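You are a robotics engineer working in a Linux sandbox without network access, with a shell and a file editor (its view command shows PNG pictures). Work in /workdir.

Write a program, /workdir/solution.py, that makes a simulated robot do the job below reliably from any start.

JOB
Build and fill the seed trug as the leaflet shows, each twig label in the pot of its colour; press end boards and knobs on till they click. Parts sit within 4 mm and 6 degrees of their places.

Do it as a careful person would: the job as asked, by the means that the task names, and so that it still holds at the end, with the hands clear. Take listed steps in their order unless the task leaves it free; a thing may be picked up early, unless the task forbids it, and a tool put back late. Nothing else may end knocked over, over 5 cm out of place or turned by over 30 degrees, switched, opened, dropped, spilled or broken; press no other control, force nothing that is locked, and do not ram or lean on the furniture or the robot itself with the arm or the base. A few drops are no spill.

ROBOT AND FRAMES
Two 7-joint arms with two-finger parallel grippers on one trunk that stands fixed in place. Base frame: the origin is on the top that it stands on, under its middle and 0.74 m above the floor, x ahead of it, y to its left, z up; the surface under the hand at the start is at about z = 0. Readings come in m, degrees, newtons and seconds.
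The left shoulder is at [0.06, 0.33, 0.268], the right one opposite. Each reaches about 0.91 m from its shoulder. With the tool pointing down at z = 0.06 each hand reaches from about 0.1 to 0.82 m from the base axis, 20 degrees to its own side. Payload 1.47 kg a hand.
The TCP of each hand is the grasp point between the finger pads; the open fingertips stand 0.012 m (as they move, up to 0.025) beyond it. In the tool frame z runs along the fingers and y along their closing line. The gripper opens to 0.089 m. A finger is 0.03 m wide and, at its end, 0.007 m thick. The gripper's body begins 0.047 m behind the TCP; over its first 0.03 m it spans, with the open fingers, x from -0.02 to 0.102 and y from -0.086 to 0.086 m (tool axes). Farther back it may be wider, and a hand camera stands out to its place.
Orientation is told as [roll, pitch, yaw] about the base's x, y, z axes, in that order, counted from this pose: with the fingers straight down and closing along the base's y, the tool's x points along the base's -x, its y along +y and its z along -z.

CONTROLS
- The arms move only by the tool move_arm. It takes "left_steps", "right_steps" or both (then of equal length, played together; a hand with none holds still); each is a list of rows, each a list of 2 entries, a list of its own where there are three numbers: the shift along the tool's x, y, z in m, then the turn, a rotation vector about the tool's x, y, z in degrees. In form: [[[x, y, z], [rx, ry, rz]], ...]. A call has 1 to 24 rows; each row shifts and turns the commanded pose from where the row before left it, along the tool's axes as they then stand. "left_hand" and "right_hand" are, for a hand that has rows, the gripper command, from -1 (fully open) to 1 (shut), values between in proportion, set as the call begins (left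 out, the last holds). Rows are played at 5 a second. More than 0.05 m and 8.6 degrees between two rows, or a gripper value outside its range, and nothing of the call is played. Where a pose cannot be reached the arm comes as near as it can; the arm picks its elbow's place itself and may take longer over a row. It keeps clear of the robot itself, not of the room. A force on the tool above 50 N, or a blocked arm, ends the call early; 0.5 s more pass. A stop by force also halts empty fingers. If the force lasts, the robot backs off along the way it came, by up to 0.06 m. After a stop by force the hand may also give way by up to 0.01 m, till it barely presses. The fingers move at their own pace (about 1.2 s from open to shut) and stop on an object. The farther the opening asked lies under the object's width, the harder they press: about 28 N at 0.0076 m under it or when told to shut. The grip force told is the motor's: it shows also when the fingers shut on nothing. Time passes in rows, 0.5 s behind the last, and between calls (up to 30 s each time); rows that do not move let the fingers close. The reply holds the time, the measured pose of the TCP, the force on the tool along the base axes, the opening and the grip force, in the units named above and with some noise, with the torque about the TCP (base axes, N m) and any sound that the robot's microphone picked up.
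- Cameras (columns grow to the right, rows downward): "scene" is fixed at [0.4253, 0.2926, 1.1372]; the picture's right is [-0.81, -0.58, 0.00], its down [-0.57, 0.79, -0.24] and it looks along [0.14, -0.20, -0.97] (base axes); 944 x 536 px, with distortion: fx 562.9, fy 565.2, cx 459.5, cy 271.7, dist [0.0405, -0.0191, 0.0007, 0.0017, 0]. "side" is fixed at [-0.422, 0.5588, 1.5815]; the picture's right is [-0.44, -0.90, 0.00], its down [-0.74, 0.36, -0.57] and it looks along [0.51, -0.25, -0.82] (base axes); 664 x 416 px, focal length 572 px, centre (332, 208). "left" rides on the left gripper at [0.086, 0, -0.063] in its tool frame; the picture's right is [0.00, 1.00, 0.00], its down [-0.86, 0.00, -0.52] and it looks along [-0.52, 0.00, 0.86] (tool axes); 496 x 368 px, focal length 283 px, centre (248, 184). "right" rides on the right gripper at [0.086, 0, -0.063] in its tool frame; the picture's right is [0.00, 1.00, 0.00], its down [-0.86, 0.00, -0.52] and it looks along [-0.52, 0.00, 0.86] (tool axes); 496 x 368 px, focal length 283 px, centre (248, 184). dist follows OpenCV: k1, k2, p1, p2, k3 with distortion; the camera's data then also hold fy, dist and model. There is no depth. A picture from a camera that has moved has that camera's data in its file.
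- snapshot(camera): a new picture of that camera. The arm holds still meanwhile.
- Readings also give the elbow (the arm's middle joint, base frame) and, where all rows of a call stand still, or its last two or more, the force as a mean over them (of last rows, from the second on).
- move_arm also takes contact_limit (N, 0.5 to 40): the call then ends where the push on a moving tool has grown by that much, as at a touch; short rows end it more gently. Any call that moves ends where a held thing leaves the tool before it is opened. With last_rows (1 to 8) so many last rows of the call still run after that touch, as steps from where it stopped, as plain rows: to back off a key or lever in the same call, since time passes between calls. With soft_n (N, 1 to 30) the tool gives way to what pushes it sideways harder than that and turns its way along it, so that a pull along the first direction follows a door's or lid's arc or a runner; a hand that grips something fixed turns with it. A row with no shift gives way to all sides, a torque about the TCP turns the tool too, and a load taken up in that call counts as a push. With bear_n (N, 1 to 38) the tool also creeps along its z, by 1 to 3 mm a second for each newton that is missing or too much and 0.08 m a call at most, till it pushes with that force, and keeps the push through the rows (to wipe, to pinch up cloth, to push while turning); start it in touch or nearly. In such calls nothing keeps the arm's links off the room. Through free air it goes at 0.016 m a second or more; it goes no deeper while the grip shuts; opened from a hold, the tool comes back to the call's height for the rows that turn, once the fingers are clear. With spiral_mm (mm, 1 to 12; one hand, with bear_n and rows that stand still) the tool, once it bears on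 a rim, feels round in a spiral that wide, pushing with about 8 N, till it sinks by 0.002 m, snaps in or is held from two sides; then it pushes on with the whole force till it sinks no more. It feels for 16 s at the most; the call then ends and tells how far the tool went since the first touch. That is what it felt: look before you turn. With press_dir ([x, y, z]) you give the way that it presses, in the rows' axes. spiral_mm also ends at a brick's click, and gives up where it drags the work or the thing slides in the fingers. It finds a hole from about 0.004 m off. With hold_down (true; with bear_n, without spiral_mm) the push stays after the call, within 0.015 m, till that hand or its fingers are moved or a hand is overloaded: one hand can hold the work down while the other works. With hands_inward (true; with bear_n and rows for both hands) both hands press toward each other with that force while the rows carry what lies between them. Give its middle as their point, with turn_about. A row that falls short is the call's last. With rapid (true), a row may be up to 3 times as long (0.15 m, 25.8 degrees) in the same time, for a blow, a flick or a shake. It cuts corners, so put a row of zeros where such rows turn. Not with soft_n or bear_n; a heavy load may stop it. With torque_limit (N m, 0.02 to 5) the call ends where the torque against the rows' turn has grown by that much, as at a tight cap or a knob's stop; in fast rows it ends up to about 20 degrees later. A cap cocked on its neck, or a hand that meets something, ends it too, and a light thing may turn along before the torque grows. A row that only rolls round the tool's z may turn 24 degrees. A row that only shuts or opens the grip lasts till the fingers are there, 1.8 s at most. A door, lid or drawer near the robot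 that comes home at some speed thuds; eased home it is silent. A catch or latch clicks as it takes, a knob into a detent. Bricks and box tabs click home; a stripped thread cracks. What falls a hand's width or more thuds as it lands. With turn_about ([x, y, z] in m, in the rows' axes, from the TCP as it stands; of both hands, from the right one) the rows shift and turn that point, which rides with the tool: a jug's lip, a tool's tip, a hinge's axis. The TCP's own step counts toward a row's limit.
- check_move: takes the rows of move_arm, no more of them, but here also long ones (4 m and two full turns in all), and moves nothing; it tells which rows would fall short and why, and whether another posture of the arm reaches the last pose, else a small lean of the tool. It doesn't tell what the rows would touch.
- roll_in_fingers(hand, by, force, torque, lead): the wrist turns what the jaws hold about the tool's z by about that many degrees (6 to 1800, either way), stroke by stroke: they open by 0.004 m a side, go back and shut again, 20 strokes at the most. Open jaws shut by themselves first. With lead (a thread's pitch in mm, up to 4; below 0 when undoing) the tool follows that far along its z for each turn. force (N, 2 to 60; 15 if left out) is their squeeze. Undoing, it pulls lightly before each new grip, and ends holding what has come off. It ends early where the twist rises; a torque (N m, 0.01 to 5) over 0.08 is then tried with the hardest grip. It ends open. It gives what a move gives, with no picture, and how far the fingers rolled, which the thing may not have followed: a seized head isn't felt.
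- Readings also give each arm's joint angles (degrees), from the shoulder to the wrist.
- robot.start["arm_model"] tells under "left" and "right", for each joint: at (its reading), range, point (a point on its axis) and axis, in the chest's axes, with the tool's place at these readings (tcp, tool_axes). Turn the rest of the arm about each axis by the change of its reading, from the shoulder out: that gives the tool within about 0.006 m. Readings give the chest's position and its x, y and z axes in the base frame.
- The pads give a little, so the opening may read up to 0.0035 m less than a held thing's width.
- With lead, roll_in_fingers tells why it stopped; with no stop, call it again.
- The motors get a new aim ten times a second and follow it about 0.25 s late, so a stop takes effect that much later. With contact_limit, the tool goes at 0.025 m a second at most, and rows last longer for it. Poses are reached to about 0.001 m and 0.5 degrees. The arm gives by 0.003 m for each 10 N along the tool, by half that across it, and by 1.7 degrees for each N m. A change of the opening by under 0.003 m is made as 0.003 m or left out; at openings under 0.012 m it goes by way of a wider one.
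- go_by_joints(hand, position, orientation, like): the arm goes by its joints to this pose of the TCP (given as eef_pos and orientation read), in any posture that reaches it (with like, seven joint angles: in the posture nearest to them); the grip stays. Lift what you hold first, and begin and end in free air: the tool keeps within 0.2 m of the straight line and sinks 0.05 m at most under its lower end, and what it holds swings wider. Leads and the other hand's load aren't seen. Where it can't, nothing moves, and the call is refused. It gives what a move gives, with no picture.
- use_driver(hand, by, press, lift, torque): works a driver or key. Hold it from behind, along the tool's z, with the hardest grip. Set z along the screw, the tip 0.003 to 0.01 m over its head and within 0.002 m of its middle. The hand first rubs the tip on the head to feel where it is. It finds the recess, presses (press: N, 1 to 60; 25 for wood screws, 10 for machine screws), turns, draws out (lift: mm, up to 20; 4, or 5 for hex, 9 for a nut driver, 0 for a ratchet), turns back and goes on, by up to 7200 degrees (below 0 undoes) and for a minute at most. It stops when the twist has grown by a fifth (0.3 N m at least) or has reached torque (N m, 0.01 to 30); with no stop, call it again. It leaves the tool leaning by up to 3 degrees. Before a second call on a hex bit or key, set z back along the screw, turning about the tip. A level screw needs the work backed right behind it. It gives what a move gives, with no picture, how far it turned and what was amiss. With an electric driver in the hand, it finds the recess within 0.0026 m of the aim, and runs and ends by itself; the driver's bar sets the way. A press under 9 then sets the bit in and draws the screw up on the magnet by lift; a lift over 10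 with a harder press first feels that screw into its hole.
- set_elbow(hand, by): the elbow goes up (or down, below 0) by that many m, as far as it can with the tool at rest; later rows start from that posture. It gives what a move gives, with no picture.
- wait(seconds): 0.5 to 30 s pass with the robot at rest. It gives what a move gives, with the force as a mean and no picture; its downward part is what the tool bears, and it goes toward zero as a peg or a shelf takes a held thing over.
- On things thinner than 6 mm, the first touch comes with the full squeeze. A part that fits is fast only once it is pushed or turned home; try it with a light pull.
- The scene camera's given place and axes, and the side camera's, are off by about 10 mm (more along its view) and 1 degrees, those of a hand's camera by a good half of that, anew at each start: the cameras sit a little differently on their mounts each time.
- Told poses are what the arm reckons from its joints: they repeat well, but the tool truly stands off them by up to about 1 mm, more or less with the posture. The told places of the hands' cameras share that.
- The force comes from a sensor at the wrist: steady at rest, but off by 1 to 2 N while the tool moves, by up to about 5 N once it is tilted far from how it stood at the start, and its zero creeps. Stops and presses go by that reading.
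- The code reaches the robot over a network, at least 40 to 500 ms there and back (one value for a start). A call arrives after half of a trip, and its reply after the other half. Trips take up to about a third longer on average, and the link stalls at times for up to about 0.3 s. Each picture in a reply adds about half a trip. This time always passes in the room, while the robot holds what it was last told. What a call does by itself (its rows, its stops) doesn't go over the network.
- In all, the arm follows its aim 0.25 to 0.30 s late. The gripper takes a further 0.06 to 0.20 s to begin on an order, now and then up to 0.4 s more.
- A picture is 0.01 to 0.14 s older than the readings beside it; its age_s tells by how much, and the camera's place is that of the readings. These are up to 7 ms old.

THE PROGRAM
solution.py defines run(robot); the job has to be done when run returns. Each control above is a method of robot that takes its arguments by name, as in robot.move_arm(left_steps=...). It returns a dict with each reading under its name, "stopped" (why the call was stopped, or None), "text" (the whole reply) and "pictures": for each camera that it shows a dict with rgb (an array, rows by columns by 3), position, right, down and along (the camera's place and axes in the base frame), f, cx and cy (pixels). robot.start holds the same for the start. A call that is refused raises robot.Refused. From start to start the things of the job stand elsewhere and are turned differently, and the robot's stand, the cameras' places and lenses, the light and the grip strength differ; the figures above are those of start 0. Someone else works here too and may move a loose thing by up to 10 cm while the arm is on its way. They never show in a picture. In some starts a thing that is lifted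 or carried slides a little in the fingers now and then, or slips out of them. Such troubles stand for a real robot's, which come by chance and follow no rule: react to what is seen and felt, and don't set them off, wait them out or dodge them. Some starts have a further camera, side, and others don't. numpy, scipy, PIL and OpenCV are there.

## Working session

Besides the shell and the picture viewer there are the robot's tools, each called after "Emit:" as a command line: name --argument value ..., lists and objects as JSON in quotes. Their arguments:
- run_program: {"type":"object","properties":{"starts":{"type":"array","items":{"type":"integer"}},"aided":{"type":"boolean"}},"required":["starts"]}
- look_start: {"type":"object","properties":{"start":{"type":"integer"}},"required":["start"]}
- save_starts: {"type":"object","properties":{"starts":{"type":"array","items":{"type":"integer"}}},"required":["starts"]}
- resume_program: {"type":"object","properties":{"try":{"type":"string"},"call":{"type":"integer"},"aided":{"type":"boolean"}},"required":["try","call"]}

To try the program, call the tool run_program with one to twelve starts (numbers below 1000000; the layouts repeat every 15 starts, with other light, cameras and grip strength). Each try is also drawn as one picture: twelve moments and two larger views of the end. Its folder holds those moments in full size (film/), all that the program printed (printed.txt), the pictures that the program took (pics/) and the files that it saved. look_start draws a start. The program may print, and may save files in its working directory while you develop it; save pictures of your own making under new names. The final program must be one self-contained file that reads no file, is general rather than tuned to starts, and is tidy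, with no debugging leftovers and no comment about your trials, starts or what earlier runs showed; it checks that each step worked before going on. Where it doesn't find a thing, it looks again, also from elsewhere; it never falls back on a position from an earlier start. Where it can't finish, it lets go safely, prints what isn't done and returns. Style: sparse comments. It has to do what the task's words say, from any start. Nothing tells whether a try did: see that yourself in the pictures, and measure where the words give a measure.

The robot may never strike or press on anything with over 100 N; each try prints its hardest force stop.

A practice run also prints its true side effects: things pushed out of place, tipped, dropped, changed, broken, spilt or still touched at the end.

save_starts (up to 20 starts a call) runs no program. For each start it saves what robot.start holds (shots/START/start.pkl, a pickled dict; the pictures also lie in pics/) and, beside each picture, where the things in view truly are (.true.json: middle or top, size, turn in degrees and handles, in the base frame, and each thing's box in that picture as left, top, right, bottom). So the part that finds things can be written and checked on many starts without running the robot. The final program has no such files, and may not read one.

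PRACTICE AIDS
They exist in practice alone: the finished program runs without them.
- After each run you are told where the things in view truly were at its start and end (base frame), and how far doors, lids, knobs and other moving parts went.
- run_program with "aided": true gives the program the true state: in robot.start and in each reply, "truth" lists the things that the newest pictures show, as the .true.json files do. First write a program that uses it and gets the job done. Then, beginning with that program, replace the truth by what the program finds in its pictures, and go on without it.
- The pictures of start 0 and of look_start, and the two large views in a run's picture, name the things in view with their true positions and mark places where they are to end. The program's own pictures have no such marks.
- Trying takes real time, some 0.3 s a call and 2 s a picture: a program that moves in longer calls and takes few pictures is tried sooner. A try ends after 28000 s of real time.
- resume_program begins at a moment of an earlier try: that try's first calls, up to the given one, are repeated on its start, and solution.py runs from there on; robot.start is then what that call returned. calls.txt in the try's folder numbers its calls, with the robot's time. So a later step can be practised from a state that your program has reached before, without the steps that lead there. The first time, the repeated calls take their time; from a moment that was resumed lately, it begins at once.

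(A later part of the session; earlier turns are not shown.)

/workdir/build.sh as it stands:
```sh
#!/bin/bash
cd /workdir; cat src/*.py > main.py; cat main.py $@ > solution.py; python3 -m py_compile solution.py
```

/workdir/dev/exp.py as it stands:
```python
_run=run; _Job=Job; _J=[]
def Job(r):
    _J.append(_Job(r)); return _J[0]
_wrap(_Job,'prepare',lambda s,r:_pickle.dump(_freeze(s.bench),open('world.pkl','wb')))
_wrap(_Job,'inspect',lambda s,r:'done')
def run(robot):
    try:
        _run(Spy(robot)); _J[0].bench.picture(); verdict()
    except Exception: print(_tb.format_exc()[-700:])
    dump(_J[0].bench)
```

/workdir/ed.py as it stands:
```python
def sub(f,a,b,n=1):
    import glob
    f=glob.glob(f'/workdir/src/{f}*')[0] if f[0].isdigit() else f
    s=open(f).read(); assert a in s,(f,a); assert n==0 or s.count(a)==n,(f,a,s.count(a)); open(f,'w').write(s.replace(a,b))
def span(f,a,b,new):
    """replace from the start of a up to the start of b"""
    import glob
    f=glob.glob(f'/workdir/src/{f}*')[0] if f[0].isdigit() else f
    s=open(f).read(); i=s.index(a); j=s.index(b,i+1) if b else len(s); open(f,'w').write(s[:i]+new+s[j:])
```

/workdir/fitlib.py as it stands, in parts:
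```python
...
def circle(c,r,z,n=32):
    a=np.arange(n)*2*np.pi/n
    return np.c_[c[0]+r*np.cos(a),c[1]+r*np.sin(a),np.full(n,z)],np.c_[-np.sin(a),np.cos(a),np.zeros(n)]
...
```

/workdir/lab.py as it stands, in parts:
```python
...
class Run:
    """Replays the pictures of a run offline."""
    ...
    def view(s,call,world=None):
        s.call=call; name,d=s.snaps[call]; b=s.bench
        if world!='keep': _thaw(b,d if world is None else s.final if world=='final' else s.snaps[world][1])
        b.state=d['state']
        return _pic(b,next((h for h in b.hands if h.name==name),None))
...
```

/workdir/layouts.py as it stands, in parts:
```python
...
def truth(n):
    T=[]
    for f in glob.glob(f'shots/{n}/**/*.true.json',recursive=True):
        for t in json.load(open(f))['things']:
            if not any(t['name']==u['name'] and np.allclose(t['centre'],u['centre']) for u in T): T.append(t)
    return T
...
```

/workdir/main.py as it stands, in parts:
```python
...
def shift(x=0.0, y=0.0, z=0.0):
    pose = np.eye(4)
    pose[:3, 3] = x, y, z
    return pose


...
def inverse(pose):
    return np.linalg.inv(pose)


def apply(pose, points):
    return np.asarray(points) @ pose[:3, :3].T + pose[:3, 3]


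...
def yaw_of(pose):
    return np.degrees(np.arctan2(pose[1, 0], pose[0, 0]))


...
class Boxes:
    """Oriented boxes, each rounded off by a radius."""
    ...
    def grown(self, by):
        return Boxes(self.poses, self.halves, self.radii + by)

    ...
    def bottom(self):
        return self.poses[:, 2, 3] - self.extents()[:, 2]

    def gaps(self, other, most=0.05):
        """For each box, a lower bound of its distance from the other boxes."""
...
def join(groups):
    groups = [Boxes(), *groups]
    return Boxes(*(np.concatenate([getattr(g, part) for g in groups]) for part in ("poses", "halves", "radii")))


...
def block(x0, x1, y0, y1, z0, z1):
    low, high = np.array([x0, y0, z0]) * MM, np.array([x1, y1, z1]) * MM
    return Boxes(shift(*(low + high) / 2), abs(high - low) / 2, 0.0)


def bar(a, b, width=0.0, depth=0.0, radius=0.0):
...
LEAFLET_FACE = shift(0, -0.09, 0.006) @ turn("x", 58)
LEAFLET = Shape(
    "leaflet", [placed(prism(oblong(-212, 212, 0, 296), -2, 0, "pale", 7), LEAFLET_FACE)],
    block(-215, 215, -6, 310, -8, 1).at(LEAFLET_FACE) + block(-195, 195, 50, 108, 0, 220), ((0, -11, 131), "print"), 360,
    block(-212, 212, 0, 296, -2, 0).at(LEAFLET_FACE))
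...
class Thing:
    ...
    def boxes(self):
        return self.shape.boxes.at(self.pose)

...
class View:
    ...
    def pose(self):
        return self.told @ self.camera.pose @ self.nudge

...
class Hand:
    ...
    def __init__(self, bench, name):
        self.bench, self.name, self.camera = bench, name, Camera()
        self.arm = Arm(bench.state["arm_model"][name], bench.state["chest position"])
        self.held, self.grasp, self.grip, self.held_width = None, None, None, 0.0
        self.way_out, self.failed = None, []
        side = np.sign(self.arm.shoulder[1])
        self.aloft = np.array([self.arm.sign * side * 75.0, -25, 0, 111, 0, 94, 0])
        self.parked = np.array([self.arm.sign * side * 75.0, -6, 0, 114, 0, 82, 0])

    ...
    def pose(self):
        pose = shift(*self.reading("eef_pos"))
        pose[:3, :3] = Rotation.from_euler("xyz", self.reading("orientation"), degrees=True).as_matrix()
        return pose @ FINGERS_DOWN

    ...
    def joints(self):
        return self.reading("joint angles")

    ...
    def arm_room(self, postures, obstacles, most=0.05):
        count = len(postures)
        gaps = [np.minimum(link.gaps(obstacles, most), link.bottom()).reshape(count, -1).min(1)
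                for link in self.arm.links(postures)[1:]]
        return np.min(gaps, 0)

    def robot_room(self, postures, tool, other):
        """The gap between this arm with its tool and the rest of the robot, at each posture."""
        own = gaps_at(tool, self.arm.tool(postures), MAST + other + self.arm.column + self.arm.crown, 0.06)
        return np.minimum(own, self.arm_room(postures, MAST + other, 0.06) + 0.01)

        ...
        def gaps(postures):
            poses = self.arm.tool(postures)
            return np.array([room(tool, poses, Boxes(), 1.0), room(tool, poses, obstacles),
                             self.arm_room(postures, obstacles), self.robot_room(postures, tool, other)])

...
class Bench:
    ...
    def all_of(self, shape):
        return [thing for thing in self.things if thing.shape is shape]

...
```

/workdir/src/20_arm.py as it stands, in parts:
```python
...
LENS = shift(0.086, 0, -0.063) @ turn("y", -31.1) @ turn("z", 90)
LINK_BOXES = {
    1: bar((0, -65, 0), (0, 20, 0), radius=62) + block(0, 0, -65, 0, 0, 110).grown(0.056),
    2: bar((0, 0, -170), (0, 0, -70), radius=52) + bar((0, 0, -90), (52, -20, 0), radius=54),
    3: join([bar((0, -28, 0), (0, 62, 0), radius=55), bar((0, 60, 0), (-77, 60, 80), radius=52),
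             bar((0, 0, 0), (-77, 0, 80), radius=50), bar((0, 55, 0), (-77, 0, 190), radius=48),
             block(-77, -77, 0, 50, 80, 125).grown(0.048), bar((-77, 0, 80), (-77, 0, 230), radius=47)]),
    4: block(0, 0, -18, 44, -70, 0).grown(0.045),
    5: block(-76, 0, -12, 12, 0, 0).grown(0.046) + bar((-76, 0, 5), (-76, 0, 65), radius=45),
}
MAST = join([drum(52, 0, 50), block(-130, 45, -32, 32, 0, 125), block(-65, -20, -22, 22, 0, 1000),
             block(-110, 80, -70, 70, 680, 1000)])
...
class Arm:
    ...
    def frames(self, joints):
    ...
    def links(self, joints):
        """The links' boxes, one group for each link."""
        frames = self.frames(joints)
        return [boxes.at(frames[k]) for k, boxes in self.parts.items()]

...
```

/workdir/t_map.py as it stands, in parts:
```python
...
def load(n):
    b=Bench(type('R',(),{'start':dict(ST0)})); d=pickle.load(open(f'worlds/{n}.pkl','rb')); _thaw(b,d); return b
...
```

View /workdir/v/b.png

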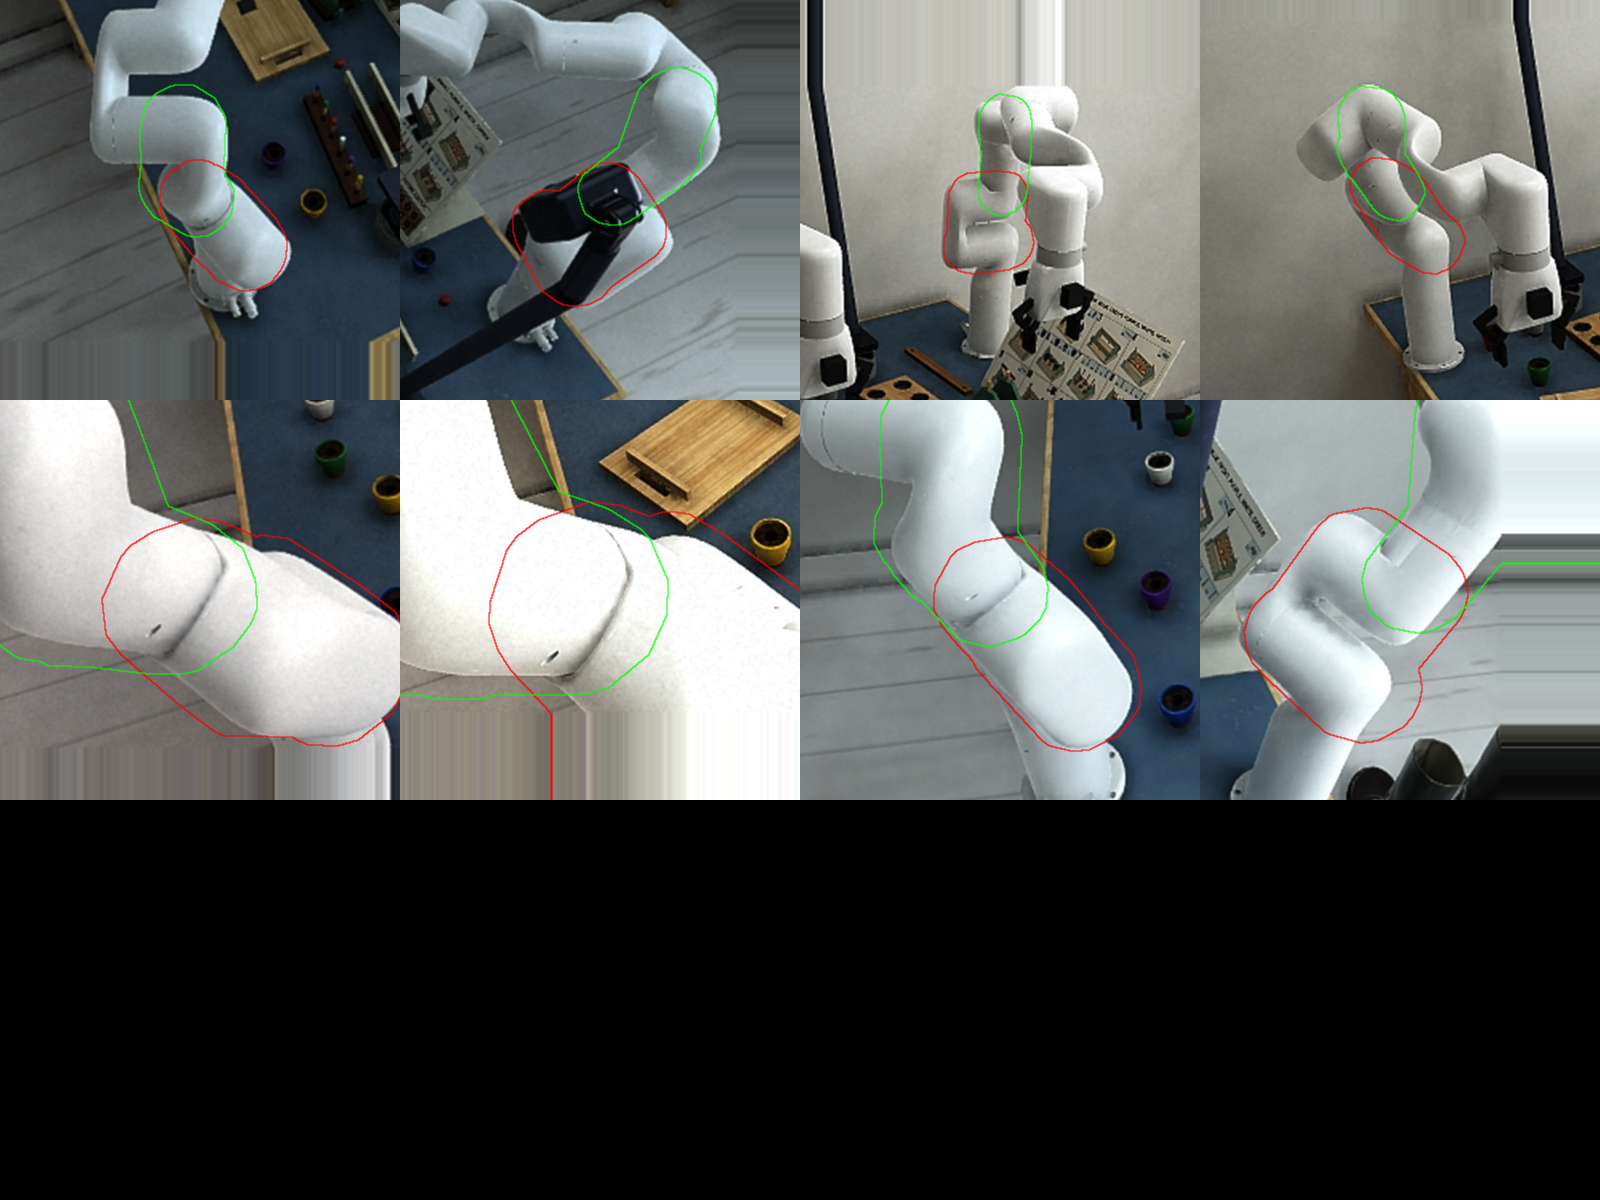

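```bash
cd /workdir && cat > e.py <<'E'
from ed import *
sub('20','bar((0, -65, 0), (0, 20, 0), radius=62) + block(0, 0, -65, 0, 0, 110).grown(0.056)','block(0, 0, -70, 8, 0, 115).grown(0.058)')
E
python3 e.py; ./build.sh dev/00_log.py dev/exp.py; cat t_sim.py | head -70; cat sims.sh; grep -n "leant" -r runs/*/printed.txt | cut -c1-220 | head -20
cat > t_l2.py <<'E'
from lab import *
w=lambda *a:sys.stdout.write(' '.join(map(str,a))+'\n')
r=Run('023_start38'); 
c=min(r.calls,key=lambda c:abs(c-155)); r.view(c); h=r.bench.hands[1]; w(c,h.joints)
q=np.array([[11,72,13,50,30,36,-72.]])
L=r.bench.all_of(LEAFLET)[0]
for l in h.arm.links(q): w(np.round(l.gaps(L.boxes())*1e3))
for n in range(30,45):
    try: r=Run(f'02[23]_start{n}')
    except Exception as e: w(n,e); continue
    r.view(r.calls[-1]); L=r.bench.all_of(LEAFLET)[0]
    w(n,[round(1e3*Boxes(shift(*h.arm.shoulder),[0,0,0],0).gaps(L.boxes(),.5)[0]) for h in r.bench.hands])
E
python3 t_l2.py
```

```text
"""kinematic simulation of the job on a surveyed world (no pictures, no contact)"""
import lab
from t_map import *
G=vars(lab); _thaw=lab._thaw
class Fake:
    class Refused(Exception): pass
    def __init__(s):
        s.st={k:v for k,v in ST0.items() if k!='pictures'}; s.start=s.st; s.q={}; s.w={}; s.P={}; s.t=0; s.worst=[]; s.n=0
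    def setup(s,b):
        s.b=b; s.h={h.name:h for h in b.hands}
        for h in b.hands: s.put(h.name,h.parked.copy()); s.st[h.name+'_grip_width']=FULL_OPENING
    def put(s,n,q,P=None):
        P=s.h[n].arm.tool(q)[0] if P is None else P; s.P[n]=P; R=P@inverse(FINGERS_DOWN)
        s.st.update({n+'_joint angles':list(q),n+'_eef_pos':P[:3,3].tolist(),n+'_orientation':Rotation.from_matrix(R[:3,:3]).as_euler('xyz',degrees=True).tolist(),'stopped':None,'text':''})
    def go_by_joints(s,hand,like,**k):
        s.t+=.85+abs(np.subtract(like,s.st[hand+'_joint angles'])).max()/52; s.n+=1; s.put(hand,np.array(like)); return s.st
    def move_arm(s,**k):
        n='left' if 'left_steps' in k else 'right'; P=s.P[n]; h=s.h[n]; s.n+=1
        for a,r in k[n+'_steps']:
            assert np.linalg.norm(a)<.05 and np.linalg.norm(r)<8.6
            P=P@twist([*a,*np.radians(r)]); s.t+=.2
        q,f=h.arm.solve(P,np.array(s.st[n+'_joint angles']))
        if not f[0]: log('IKFAIL',pz(P),q.round())
        s.put(n,q[0],P)
        if n+'_hand' in k:
            w=(1-k[n+'_hand'])/2*FULL_OPENING; s.st[n+'_grip_width']=max(w,s.closing if w==0 else 0)
        if k.get('bear_n',0)>20: s.st['text']='snap'
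        return s.st
class FV:
    def __init__(s,b): s.b=b
    def bare_table(s):
        spots=grid(*TABLE,0.005); ok=(abs(spots[:,1])<.39)&(spots[:,0]<.98); ok&=~(s.b.taken()+s.b.body()).hide(np.array([.42,.29,1.14]),spots+[0,0,.001])
        ok=np.pad(ok.reshape(len(np.unique(spots[:,1])),-1).astype(np.uint8),1); return spots,.005*cv2.distanceTransform(ok,cv2.DIST_L2,5)[1:-1,1:-1].ravel()
def simulate(n,prep=None,only=None):
    r=Fake(); j=Job(r); b=j.bench; _thaw(b,pickle.load(open(f'worlds/{n}.pkl','rb'))); r.setup(b); b.survey=lambda:None; j.prepare()
    b.picture=lambda h=None:FV(b); j.confirm=j.sight_held=j.check=lambda *a:None
    pk=j.pick
    def pick(p): r.closing=p.grasp.width; pk(p)
    j.pick=pick; G['_LOG'].clear(); t0=time.time()
    try:
        if prep: prep(j)
        else: j.fetch_early()
        for st in j.steps if only is None else only(j): j.mount(st,j.parts_for(st))
        for h in b.hands: h.park()
    except Trouble as e: log('SAY END',e)
    return j,r,list(G['_LOG']),time.time()-t0
G['flush']=lambda:None; G['print']=lambda *a:log('SAY',*a)
def report(n,L,r,dt):
    o=[]
    for l in L:
        w=l.split()
        if w[1]=='plan_for':
            m=l.split(' tilt ')[1].split()
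            if float(m[2])>5 or 'VIA' in l: o.append(l[13:].split(' (')[0].replace('tilt ','t').replace('cost ','c')+(' VIA'+l.split('VIA')[1][:14] if 'VIA' in l else ''))
        elif 'SAY' in l or 'explore' in l or 'NOWATCH' in l or 'IKFAIL' in l: o.append(l[4:].upper())
    o=[k if n==1 else f'{k} x{n}' for k,n in __import__('collections').Counter(o).items()]
    sys.stdout.write(f'{n}: {r.n} calls {r.t:.0f}s robot, {dt:.0f}s cpu | '+'; '.join(o)[:420]+'\n'); sys.stdout.flush()
if __name__=='__main__':
    for n in map(int,sys.argv[1:]):
        j,r,L,dt=simulate(n); report(n,L,r,dt)
#!/bin/bash
cd /workdir; export OMP_NUM_THREADS=1; printf '%s\n' ${@:2} | xargs -P2 -n1 python3 $1 2>&1 | sort -n
153 [ 10.9  69.9  12.6  49.9  30.4  37.6 -71.2]
[50.]
[50. 50.]
[ 8. 13. 50. 21. 50. 50.]
[50.]
[50. 50.]
30 list index out of range
31 list index out of range
32 [500, 200]
33 list index out of range
34 list index out of range
35 [121, 500]
36 [500, 237]
37 [500, 214]
38 [500, 306]
39 [500, 210]
40 [500, 216]
41 [133, 500]
42 [500, 211]
43 [500, 315]
44 [500, 217]
```

```bash
cd /workdir && grep -rn "leant" runs/*/ --include=*.txt | cut -c1-260 | head; ls runs | tr '\n' ' '; cat > t_l2.py <<'E'
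from lab import *
w=lambda *a:sys.stdout.write(' '.join(map(str,a))+'\n')
for d in sorted(glob.glob('runs/02[1-3]_*')):
    try: r=Run(os.path.basename(d))
    except Exception as e: continue
    r.call=r.calls[-1]; _t=__import__('lab')._thaw; _t(r.bench,r.snaps[r.calls[-1]][1]); L=r.bench.all_of(LEAFLET)[0]
    G=[]
    for c in r.calls:
        r.bench.state=r.snaps[c][1]['state']
        G.append([[l.gaps(L.boxes()).min()*1e3 for l in h.arm.links(h.joints)] for h in r.bench.hands])
    G=np.array(G); w(d[5:],G.min(0).round().astype(int).tolist(), r.calls[G.min((1,2)).argmin()])
E
python3 t_l2.py
```

```text
runs/015_start3/log.txt:141:111   . move r 18  t348 [522.5, 23.6, 199.1] F [0.7, 0.0, 0.0] w88.8 q [172, -66, -113, 59, -11, 98, 75] the right forearm leant on something, up to 49 N | hardest press of base, trunk or arm so far: 49 N
runs/015_start3/log.txt:142:112   . move r 4  t350 [523.2, 23.1, 193.2] F [0.7, 0.2, -0.1] w88.8 q [172, -66, -113, 59, -12, 97, 75] the right forearm leant on something, up to 55 N | hardest press of base, trunk or arm so far: 55 N
runs/015_start3/log.txt:144:113   . move l 9 conta=6 t352 [385.2, 101.6, 98.8] F [-0.3, 0.0, 0.1] w8.0 q [5, -2, 30, 142, 1, 39, 127] the right forearm leant on something, up to 55 N | hardest press of base, trunk or arm so far: 55 N
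runs/015_start3/log.txt:148:116   . move l 14 conta=5 t357 [385.4, 101.9, 76.5] F [-0.5, 0.0, 0.2] w8.0 q [5, 2, 30, 143, -2, 35, 129] the right forearm leant on something, up to 54 N | hardest press of base, trunk or arm so far: 55 N
runs/015_start3/log.txt:149:117   . move l 14 conta=5 t360 [385.1, 101.0, 57.8] F [-0.7, 0.1, 0.9] w8.0 q [5, 5, 29, 144, -5, 32, 132] the right forearm leant on something, up to 53 N | hardest press of base, trunk or arm so far: 55 N | stopped in row 12 (left
runs/015_start3/log.txt:155:120   . move l 1 left_=0.62 t362 [385.2, 101.0, 58.0] F [-0.7, 0.0, 0.4] w16.8 q [5, 5, 29, 144, -5, 32, 132] the right forearm leant on something, up to 40 N | hardest press of base, trunk or arm so far: 55 N
runs/015_start3/log.txt:156:121   . move l 11  t365 [384.9, 100.8, 127.6] F [-0.7, 0.0, 0.4] w16.8 q [6, -6, 30, 141, 4, 44, 125] the right forearm leant on something, up to 40 N | hardest press of base, trunk or arm so far: 55 N
runs/015_start3/log.txt:160:124   . move r 1 right=-0.42 t367 [523.1, 23.6, 197.3] F [0.5, 0.2, 0.4] w62.9 q [172, -66, -113, 59, -12, 97, 75] the right forearm leant on something, up to 41 N | hardest press of base, trunk or arm so far: 55 N
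runs/015_start3/log.txt:161:125   . move r 19  t371 [696.5, -2.2, 96.8] F [0.4, 0.2, 0.2] w62.9 q [176, -82, -93, 55, -82, 85, 47] right hand out of reach, approached as far as the arm can: row 14 (row 14: joint 1 at its end (1 is at the shoulder); short by 0.
runs/015_start3/log.txt:178:139   . move r 22  t409 [581.9, 6.3, 268.6] F [0.7, -0.2, 0.4] w88.8 q [160, -96, -60, 70, -56, 94, -62] the right forearm leant on something, up to 8 N | hardest press of base, trunk or arm so far: 55 N
002_start13 003_start0 004_start3 005_start0 006_start0 007_start5 008_start15 008_start16 008_start17 008_start18 008_start19 008_start21 008_start22 008_start23 008_start24 008_start25 008_start26 008_start27 009_start0 010_start0 011_start0 012_start0 013_start0 014_start0 015_start0 015_start1 015_start3 016_start0 017_start0 018_start0 018_start1 018_start10 018_start11 018_start2 018_start3 018_start4 018_start5 018_start6 018_start7 018_start8 018_start9 019_start10 019_start12 019_start13 019_start14 019_start2 019_start3 019_start4 019_start5 019_start6 019_start8 020_start30 020_start31 020_start33 020_start34 021_start33 022_start35 022_start36 022_start37 022_start38 022_start39 022_start40 022_start41 022_start42 022_start43 022_start44 023_start0 023_start1 023_start10 023_start32 023_start35 023_start38 023_start4 023_start6 023_start9 024_start32 025_start32 026_start32 027_start32 028_start38 029_start38 022_start35 [[13, 50, 50, 50, 50], [50, 50, 50, 50, 50]] 276
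022_start36 [[50, 50, 50, 50, 50], [50, 50, 9, 29, 32]] 202
022_start37 [[50, 50, 50, 50, 50], [50, 50, 50, 41, 50]] 205
022_start38 [[50, 50, 50, 50, 50], [50, 50, 50, 50, 50]] 5
022_start39 [[50, 50, 50, 50, 50], [50, 50, 22, 45, 44]] 565
022_start40 [[50, 50, 50, 50, 50], [50, 50, 28, 50, 50]] 155
022_start41 [[11, 36, 36, 38, 50], [50, 50, 50, 50, 50]] 533
022_start42 [[50, 50, 50, 50, 50], [50, 50, 9, 35, 50]] 576
022_start43 [[50, 50, 50, 50, 50], [50, 50, 50, 32, 39]] 319
022_start44 [[50, 50, 50, 50, 50], [50, 50, 23, 37, 50]] 404
023_start0 [[50, 50, 50, 50, 50], [50, 50, 50, 25, 47]] 207
023_start1 [[50, 50, 50, 50, 50], [50, 50, 50, 50, 50]] 7
023_start10 [[50, 50, 50, 50, 50], [33, 45, 49, 50, 50]] 966
023_start32 [[50, 50, 50, 50, 50], [50, 50, 32, 50, 50]] 619
023_start35 [[6, 34, 48, 50, 50], [50, 50, 50, 50, 50]] 503
023_start38 [[50, 50, 50, 50, 50], [50, 50, 27, 50, 50]] 153
023_start4 [[50, 50, 50, 50, 50], [50, 50, 50, 50, 50]] 7
023_start6 [[50, 50, 50, 50, 50], [50, 50, 50, 50, 50]] 7
023_start9 [[50, 50, 50, 50, 50], [50, 50, 50, 50, 50]] 7
```

```bash
cd /workdir && grep -n "leant" runs/02*/log.txt | cut -c1-250; grep -n -B8 -A3 -m1 "leant" runs/023_start38/log.txt | cut -c1-200; cat > t_l2.py <<'E'
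from lab import *
w=lambda *a:sys.stdout.write(' '.join(map(str,a))+'\n')
r=Run('023_start38'); _t=__import__('lab')._thaw
T=pickle.load(open(r.dir+'/truth.pkl','rb')); w(type(T), len(T))
for c in r.calls:
    if c<30 or 140<c<175 or c==r.calls[-1]:
        _t(r.bench,r.snaps[c][1]); L=r.bench.all_of(LEAFLET)
        r.bench.state=r.snaps[c][1]['state']; h=r.bench.hands[1]
        if L: w(c,(L[0].pose[:3,3]*1e3).round(1),round(yaw_of(L[0].pose),1),h.joints.round(),[round(l.gaps(L[0].boxes()).min()*1e3) for l in h.arm.links(h.joints)])
E
python3 t_l2.py
```

```text
runs/023_start38/log.txt:184:154   . move r 11 conta=3 t341 [809.9, -30.0, 36.7] F [0.0, 0.2, 0.1] w58.9 q [11, 71, 13, 50, 30, 36, -72]  the right forearm leant on something, up to 26 N
runs/023_start38/log.txt:185:155   . move r 4 conta=4 t342 [807.8, -28.6, 30.5] F [0.5, 0.0, -0.5] w58.9 q [11, 72, 13, 50, 30, 36, -72]  the right forearm leant on something, up to 34 N | hardest press of base, trunk or arm so far: 33 N
runs/023_start38/log.txt:186:156   . move r 1 right=1 t344 [808.3, -29.8, 28.6] F [1.7, -0.6, 4.1] w24.6 q [11, 72, 13, 49, 30, 36, -72]  the right forearm leant on something, up to 26 N | hardest press of base, trunk or arm so far: 33 N
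runs/028_start38/log.txt:1:  1   . move r 2  t344 [806.3, -28.1, 25.5] F [0.0, 1.0, 2.1] w58.9 q [11, 72, 13, 50, 31, 36, -72]  the right forearm leant on something, up to 26 N | hardest press of base, trunk or arm so far: 33 N
176-147 FITS slat True [-0.3 -1.3 0.5 | -2.7 0.0 0.1]
177-147 plan_for pot plate right tilt 40 cost 6.9 (856.8 -7.0 9.3 y153.1 l0.1)  cpu1.8
178-148   . move r 1 right=-0.33 t327 [630.6, -60.2, 192.1] F [0.3, 0.4, -0.5] w58.9 q [3, 36, 9, 83, 45, 72, 68]  
179-149   . go_b r 0  t331 [808.5, -28.2, 190.8] F [-0.4, 0.2, 0.1] w58.9 q [12, 58, 9, 48, 28, 49, -63] miss0 
180-150   . go_b r 0  t332 [808.5, -29.6, 101.9] F [0.0, 0.0, -0.1] w58.9 q [11, 64, 11, 52, 30, 41, -69] miss0 
181-151 PIC right
182-152   . move r 16 conta=4 t338 [809.0, -28.9, 48.5] F [0.2, 0.3, 0.1] w58.9 q [11, 70, 13, 50, 30, 38, -71]  
183-153 PIC right
184:154   . move r 11 conta=3 t341 [809.9, -30.0, 36.7] F [0.0, 0.2, 0.1] w58.9 q [11, 71, 13, 50, 30, 36, -72]  the right forearm leant on something, up to 26 N
185-155   . move r 4 conta=4 t342 [807.8, -28.6, 30.5] F [0.5, 0.0, -0.5] w58.9 q [11, 72, 13, 50, 30, 36, -72]  the right forearm leant on something, up to 34 N | hardest press of base, trunk or arm 
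186-156   . move r 1 right=1 t344 [808.3, -29.8, 28.6] F [1.7, -0.6, 4.1] w24.6 q [11, 72, 13, 49, 30, 36, -72]  the right forearm leant on something, up to 26 N | hardest press of base, trunk or arm 
187-157   . move r 11  t347 [807.0, -28.7, 97.8] F [0.0, 0.1, -0.8] w24.6 q [11, 64, 12, 52, 29, 41, -68]  hardest press of base, trunk or arm so far: 33 N
<class 'dict'> 208
13 [ 596.8 -316.4    0. ] -180.0 [ 21.  19.   0.  50.  -9. 112. -87.] [50, 50, 50, 50, 50]
15 [ 596.8 -316.4    0. ] -180.0 [ 21.  19.   0.  50.  -9. 112. -87.] [50, 50, 50, 50, 50]
17 [ 596.8 -316.4    0. ] -180.0 [ 21.  19.   0.  50.  -9. 112. -87.] [50, 50, 50, 50, 50]
21 [ 596.8 -316.4    0. ] -180.0 [ 34.  36.   1.  70.  -3.  75. -54.] [50, 50, 50, 50, 50]
23 [ 596.8 -316.4    0. ] -180.0 [ 31.  27.  -2.  86.   4.  66. 118.] [50, 50, 50, 50, 50]
25 [ 596.8 -316.4    0. ] -180.0 [ 52.   4.  -4. 135. -83.  33. 118.] [50, 50, 50, 50, 50]
27 [ 588.3 -301.9   -0. ] 180.0 [ 59.  -5.   6. 126.  -7.  61. 113.] [50, 50, 50, 50, 50]
146 [ 5.893e+02 -3.046e+02 -5.000e-01] 179.8 [ 3. 36.  9. 83. 45. 72. 68.] [50, 50, 50, 50, 50]
147 [ 5.893e+02 -3.046e+02 -5.000e-01] 179.8 [ 3. 36.  9. 83. 45. 72. 68.] [50, 50, 50, 50, 50]
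151 [ 5.893e+02 -3.046e+02 -5.000e-01] 179.8 [ 11.  64.  11.  52.  30.  41. -69.] [50, 50, 29, 50, 50]
153 [ 5.893e+02 -3.046e+02 -5.000e-01] 179.8 [ 11.  70.  13.  50.  30.  38. -71.] [50, 50, 13, 50, 50]
158 [ 5.893e+02 -3.046e+02 -5.000e-01] 179.8 [ 11.  64.  12.  52.  29.  41. -68.] [50, 50, 28, 50, 50]
167 [ 5.893e+02 -3.046e+02 -5.000e-01] 179.8 [  16.   15.    4.  110.   54.   52. -104.] [50, 50, 50, 50, 50]
168 [ 5.893e+02 -3.046e+02 -5.000e-01] 179.8 [  16.   15.    4.  110.   54.   52. -104.] [50, 50, 50, 50, 50]
170 [ 5.914e+02 -3.106e+02 -4.000e-01] -178.4 [  14.   18.    6.  113.   62.   50. -114.] [50, 50, 50, 50, 50]
171 [ 5.914e+02 -3.106e+02 -4.000e-01] -178.4 [  14.   18.    6.  113.   62.   50. -114.] [50, 50, 50, 50, 50]
661 [ 5.888e+02 -3.132e+02 -5.000e-01] -177.8 [-74.  -6.  -1. 114.  -0.  82.   0.] [50, 50, 50, 50, 50]
```

```bash
cd /workdir && cat > t_l2.py <<'E'
from lab import *
w=lambda *a:sys.stdout.write(' '.join(map(str,a))+'\n')
_t=__import__('lab')._thaw
g,V=pickle.load(open('cache/links.pkl','rb'))
im=[np.zeros((620,320,3),np.uint8) for _ in range(2)]
for n,ax in enumerate((1,0)):
    d=V[3].sum(ax).astype(float); im[n]=cv2.cvtColor(cv2.resize((np.clip(d/25,0,1)*120+(d>0)*60).astype(np.uint8).T[::-1],None,fx=4,fy=4,interpolation=cv2.INTER_NEAREST),cv2.COLOR_GRAY2RGB)
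for name,c,col in (('023_start38',153,(255,0,0)),('022_start36',202,(0,255,0)),('022_start42',576,(0,160,255))):
    r=Run(name); _t(r.bench,r.snaps[c][1]); r.bench.state=r.snaps[c][1]['state']; h=r.bench.hands[1]; L=r.bench.all_of(LEAFLET)[0]
    T=pickle.load(open(r.dir+'/truth.pkl','rb')); t=[x for k in sorted(T)[:8] for x in (T[k] or []) if 'leaflet' in x['name']]
    w(name,t[:1],L.pose[:3,3],yaw_of(L.pose))
    q=h.joints+(np.array([0,.7,0,0,0,0,0]) if c==153 else 0); F=h.arm.frames(q)[3][0]
    P=apply(inverse(F)@L.pose@LEAFLET_FACE,[(x,.296,0) for x in np.arange(-.212,.213,.004)]+[(s*.212,y,0) for s in (1,-1) for y in np.arange(.2,.296,.004)])*[1,-1,1]
    w(q.round(),(P[[0,106]]*1e3).round())
    for n,ax in enumerate((1,0)):
        for p in P: cv2.circle(im[n],(int(p[1-ax]*1e3+162),int(378-p[2]*1e3)),1,col,-1)
Image.fromarray(cv2.resize(np.hstack(im),None,fx=1.4,fy=1.4)).save('v/a.png')
E
python3 t_l2.py
```

```text
Traceback (most recent call last):
  File "/workdir/t_l2.py", line 10, in <module>
    T=pickle.load(open(r.dir+'/truth.pkl','rb')); t=[x for k in sorted(T)[:8] for x in (T[k] or []) if 'leaflet' in x['name']]
                                                                                                                    ~^^^^^^^^
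TypeError: tuple indices must be integers or slices, not str
```

View /workdir/v/a.png

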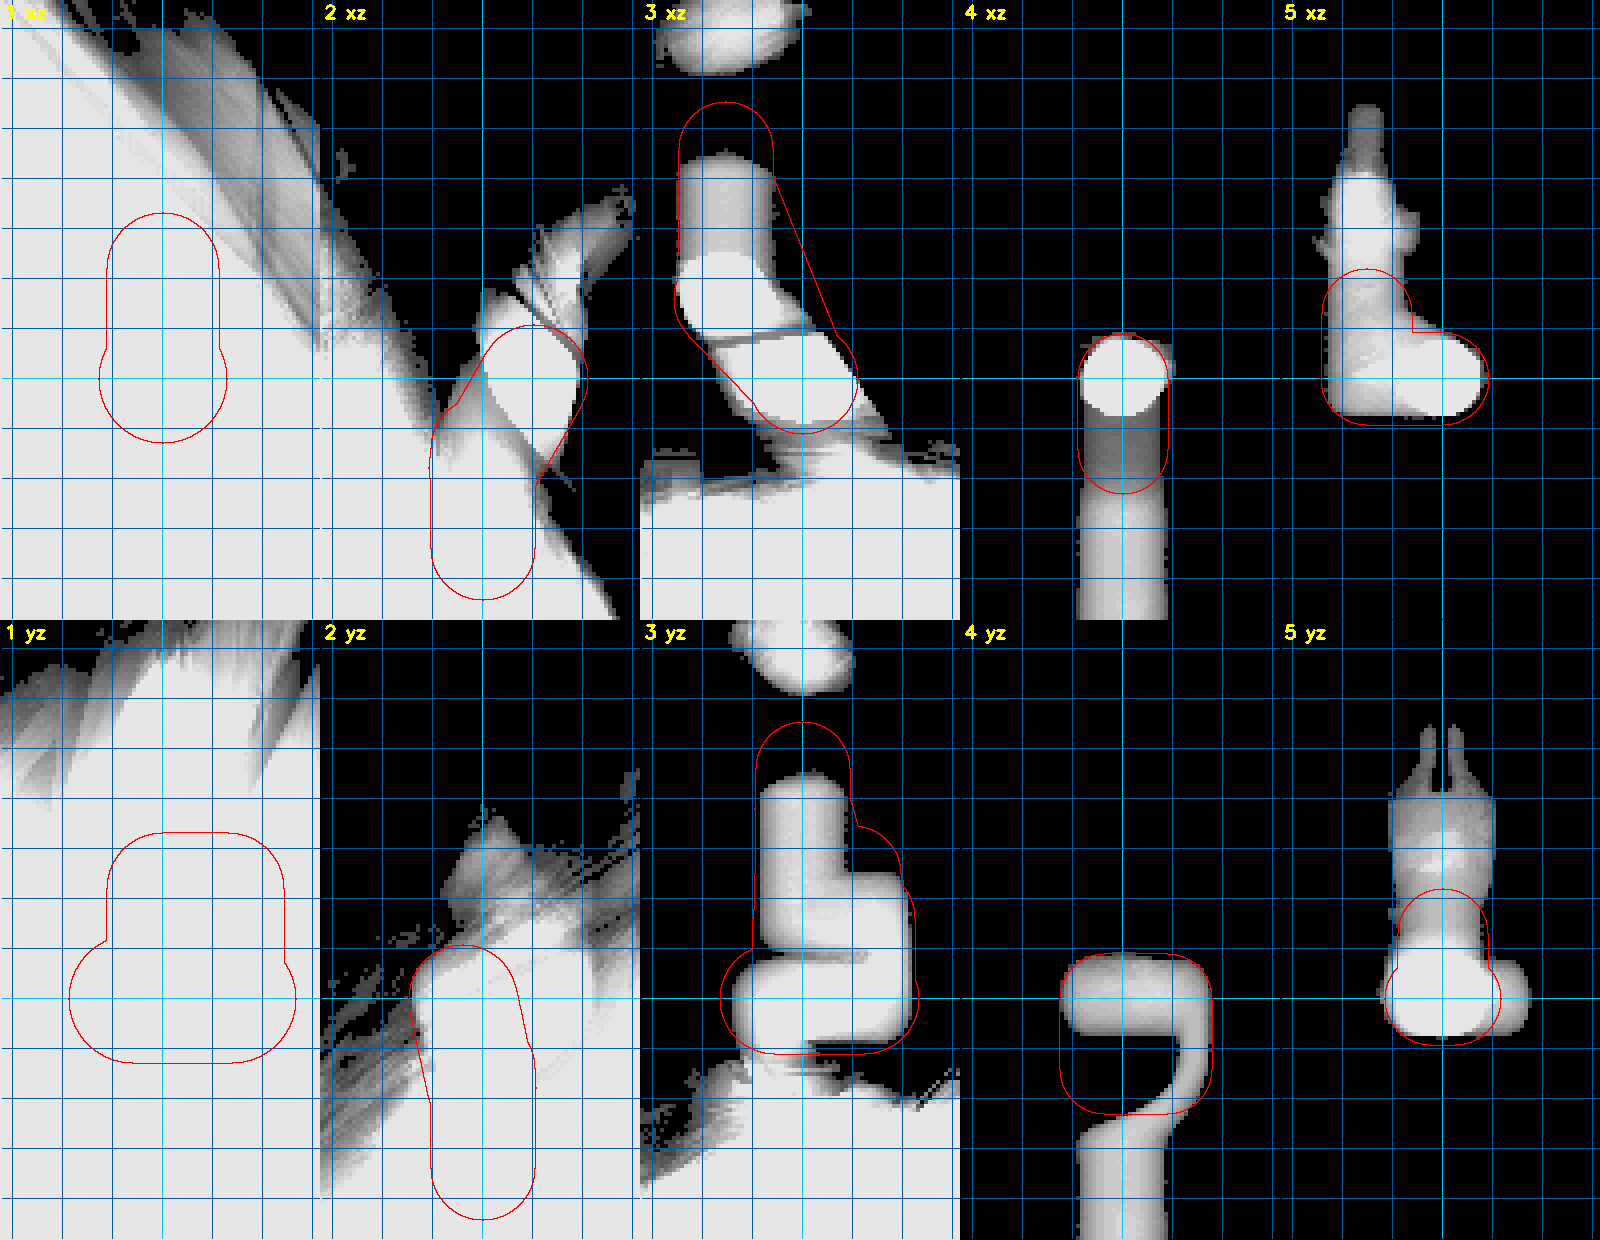

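```bash
cd /workdir && sed -i 's/; t=\[x for k in sorted(T).*$/; t=[str(T[sorted(T)[0]])[:0]]/' t_l2.py && python3 t_l2.py; python3 -c "
import pickle
T=pickle.load(open('/workdir/runs/023_start38/truth.pkl','rb'))
for k in (13,27,146,170):
  print(k,[x for x in T[k] if 'leaf' in str(x)][:1] if k in T else None)" | cut -c1-600
```

```text
023_start38 [''] [ 5.89310697e-01 -3.04586908e-01 -4.93000971e-04] 179.82566118105052
[ 11.  71.  13.  50.  30.  38. -71.] [[-195.  231.  362.]
 [  30.  122.   20.]]
13 []
27 []
146 []
170 []Traceback (most recent call last):
  File "/workdir/t_l2.py", line 10, in <module>
    T=pickle.load(open(r.dir+'/truth.pkl','rb')); t=[str(T[sorted(T)[0]])[:0]]
                  ~~~~^^^^^^^^^^^^^^^^^^^^^^^^^
FileNotFoundError: [Errno 2] No such file or directory: '/workdir/runs/022_start36/truth.pkl'
```

View /workdir/v/a.png

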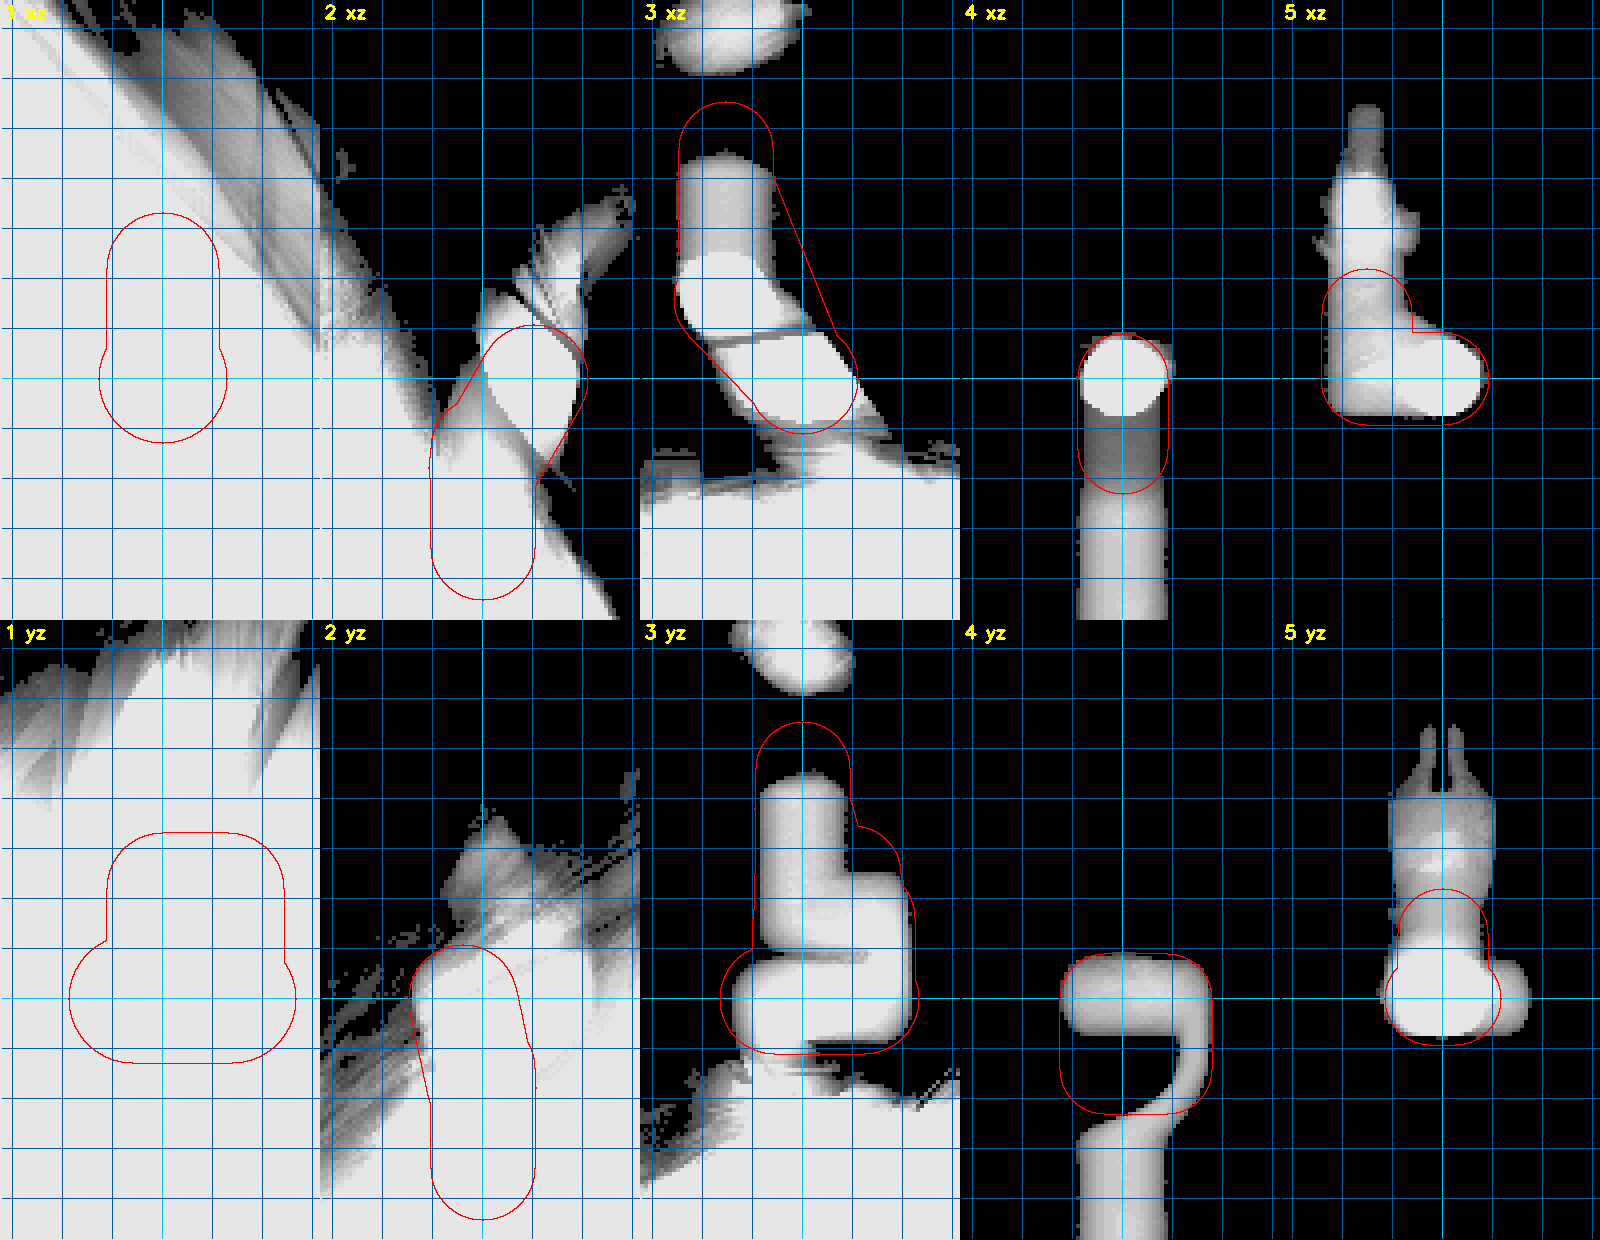

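```bash
cd /workdir && cat > t_l2.py <<'E'
from lab import *
w=lambda *a:sys.stdout.write(' '.join(map(str,a))+'\n')
_t=__import__('lab')._thaw
for name in ('023_start35','022_start41'):
    r=Run(name); c=r.calls[len(r.calls)//2]; _t(r.bench,r.snaps[c][1]); h=r.bench.hands[0]; L=r.bench.all_of(LEAFLET)[0]
    w(name,L.pose[:3,3].round(3),round(yaw_of(L.pose)),apply(L.pose@LEAFLET_FACE,[(-.212,.296,0),(.212,.296,0)]).round(3).tolist(),h.arm.sign)
    for j2 in (-30,0,30,60):
        w(j2,[round(1e3*h.arm.links(np.array([j1,j2,0,90,0,90,0]))[0].gaps(L.boxes()).min()) for j1 in range(-90,121,15)])
    Q=np.array([r.snaps[c][1]['state']['left_joint angles'] for c in r.calls]); g=h.arm.links(Q)[0].gaps(L.boxes()); w(Q[g.argmin()],g.min(),Q[:,0].min(),Q[:,0].max())
E
python3 t_l2.py
```

```text
023_start35 [ 0.397  0.311 -0.   ] 1 [[0.183, 0.373, 0.257], [0.607, 0.382, 0.257]] -1.0
-30 [-7, 9, 33, 50, 50, 50, 50, 50, 50, 50, 50, 50, 50, 50, 45]
0 [-7, 9, 33, 50, 50, 50, 50, 50, 50, 50, 50, 50, 50, 50, 50]
30 [3, 13, 31, 46, 50, 50, 48, 50, 50, 50, 50, 50, 50, 50, 50]
60 [-7, -16, -7, 1, 6, 6, 10, 29, 44, 50, 50, 50, 50, 50, 50]
[-7.550e+01 -6.100e+00  4.000e-01  1.141e+02  1.000e-01  8.190e+01
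 -4.000e-01] 0.008580457850976268 -75.5 85.7
022_start41 [0.408 0.303 0.   ] 0 [[0.196, 0.367, 0.258], [0.62, 0.367, 0.258]] -1.0
-30 [5, 7, 33, 50, 50, 50, 50, 50, 50, 50, 50, 50, 50, 50, 50]
0 [5, 7, 33, 50, 50, 50, 50, 50, 50, 50, 50, 50, 50, 50, 50]
30 [5, 10, 31, 49, 50, 50, 50, 50, 50, 50, 50, 50, 50, 50, 50]
60 [5, -3, -8, 2, 8, 10, 8, 30, 48, 50, 50, 50, 50, 50, 50]
[-73.1 -24.7  -1.4 110.7  -0.4  94.2   0.4] 0.010174126043877248 -73.1 80.6
```

```bash
cd /workdir && cat > e.py <<'E'
from ed import *
span('20','LINK_BOXES = {','MAST =','''LINK_BOXES = {
    1: block(0, 0, -70, 8, 0, 115).grown(0.06),
    2: bar((0, 0, -170), (0, 0, -70), radius=56) + bar((0, 0, -90), (52, -20, 0), radius=58),
    3: join([bar((0, -25, 0), (0, 75, 0), radius=62), bar((0, 68, 0), (-77, 65, 80), radius=58),
             bar((0, 0, 0), (-77, 0, 80), radius=56), bar((0, 60, 0), (-77, 0, 190), radius=55),
             block(-77, -77, 0, 50, 80, 125).grown(0.054), bar((-77, 0, 80), (-77, 0, 230), radius=51)]),
    4: block(0, 0, -18, 44, -70, 0).grown(0.047),
    5: block(-76, 0, -12, 12, 0, 0).grown(0.046) + bar((-76, 0, 5), (-76, 0, 65), radius=45),
}
''')
sub('50','''        count = len(postures)
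        gaps = [np.minimum(link.gaps(obstacles, most), link.bottom()).reshape(count, -1).min(1)
                for link in self.arm.links(postures)[1:]]
        return np.min(gaps, 0)
''','''        """The gap between the arm's links and the obstacles; the shoulder counts once the tall leaflet is found."""
        links = self.arm.links(postures)[0 if self.bench.all_of(LEAFLET) else 1:]
        return np.min([np.minimum(link.gaps(obstacles, most), link.bottom()).reshape(len(postures), -1).min(1)
                       for link in links], 0)
''')
sub('50','MAST + other, 0.06) + 0.01)','MAST + other, 0.06) + 0.02)')
sub('50','side * 75.0, -25','side * 66.0, -25')
sub('50','side * 75.0, -6','side * 66.0, -6')
E
python3 e.py; ./build.sh dev/00_log.py dev/exp.py; time timeout 570 ./sims.sh t_sim.py 5 11 8 6 12 2 0 10
```

```text
0: 368 calls 638s robot, 83s cpu | 
2: 400 calls 691s robot, 97s cpu | green pot left t50 c3.3 VIA (565.0 295.0 ; knob left t60 c10.6
5: 367 calls 652s robot, 80s cpu | green pot left t30 c8.1
6: 376 calls 668s robot, 81s cpu | 
8: 394 calls 679s robot, 100s cpu | pot plate left t20 c8.9 VIA (565.0 300.0 
10: 410 calls 734s robot, 103s cpu | pot plate left t10 c5.5 VIA (795.0 210.0 ; handle right t10 c9.6
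11: 383 calls 676s robot, 78s cpu | knob left t20 c6.2; EXPLORE 3 CPU0.1
12: 366 calls 643s robot, 89s cpu | handle right t0 c13.0
real	6m20.527s
user	11m37.733s
sys	0m9.177s
```

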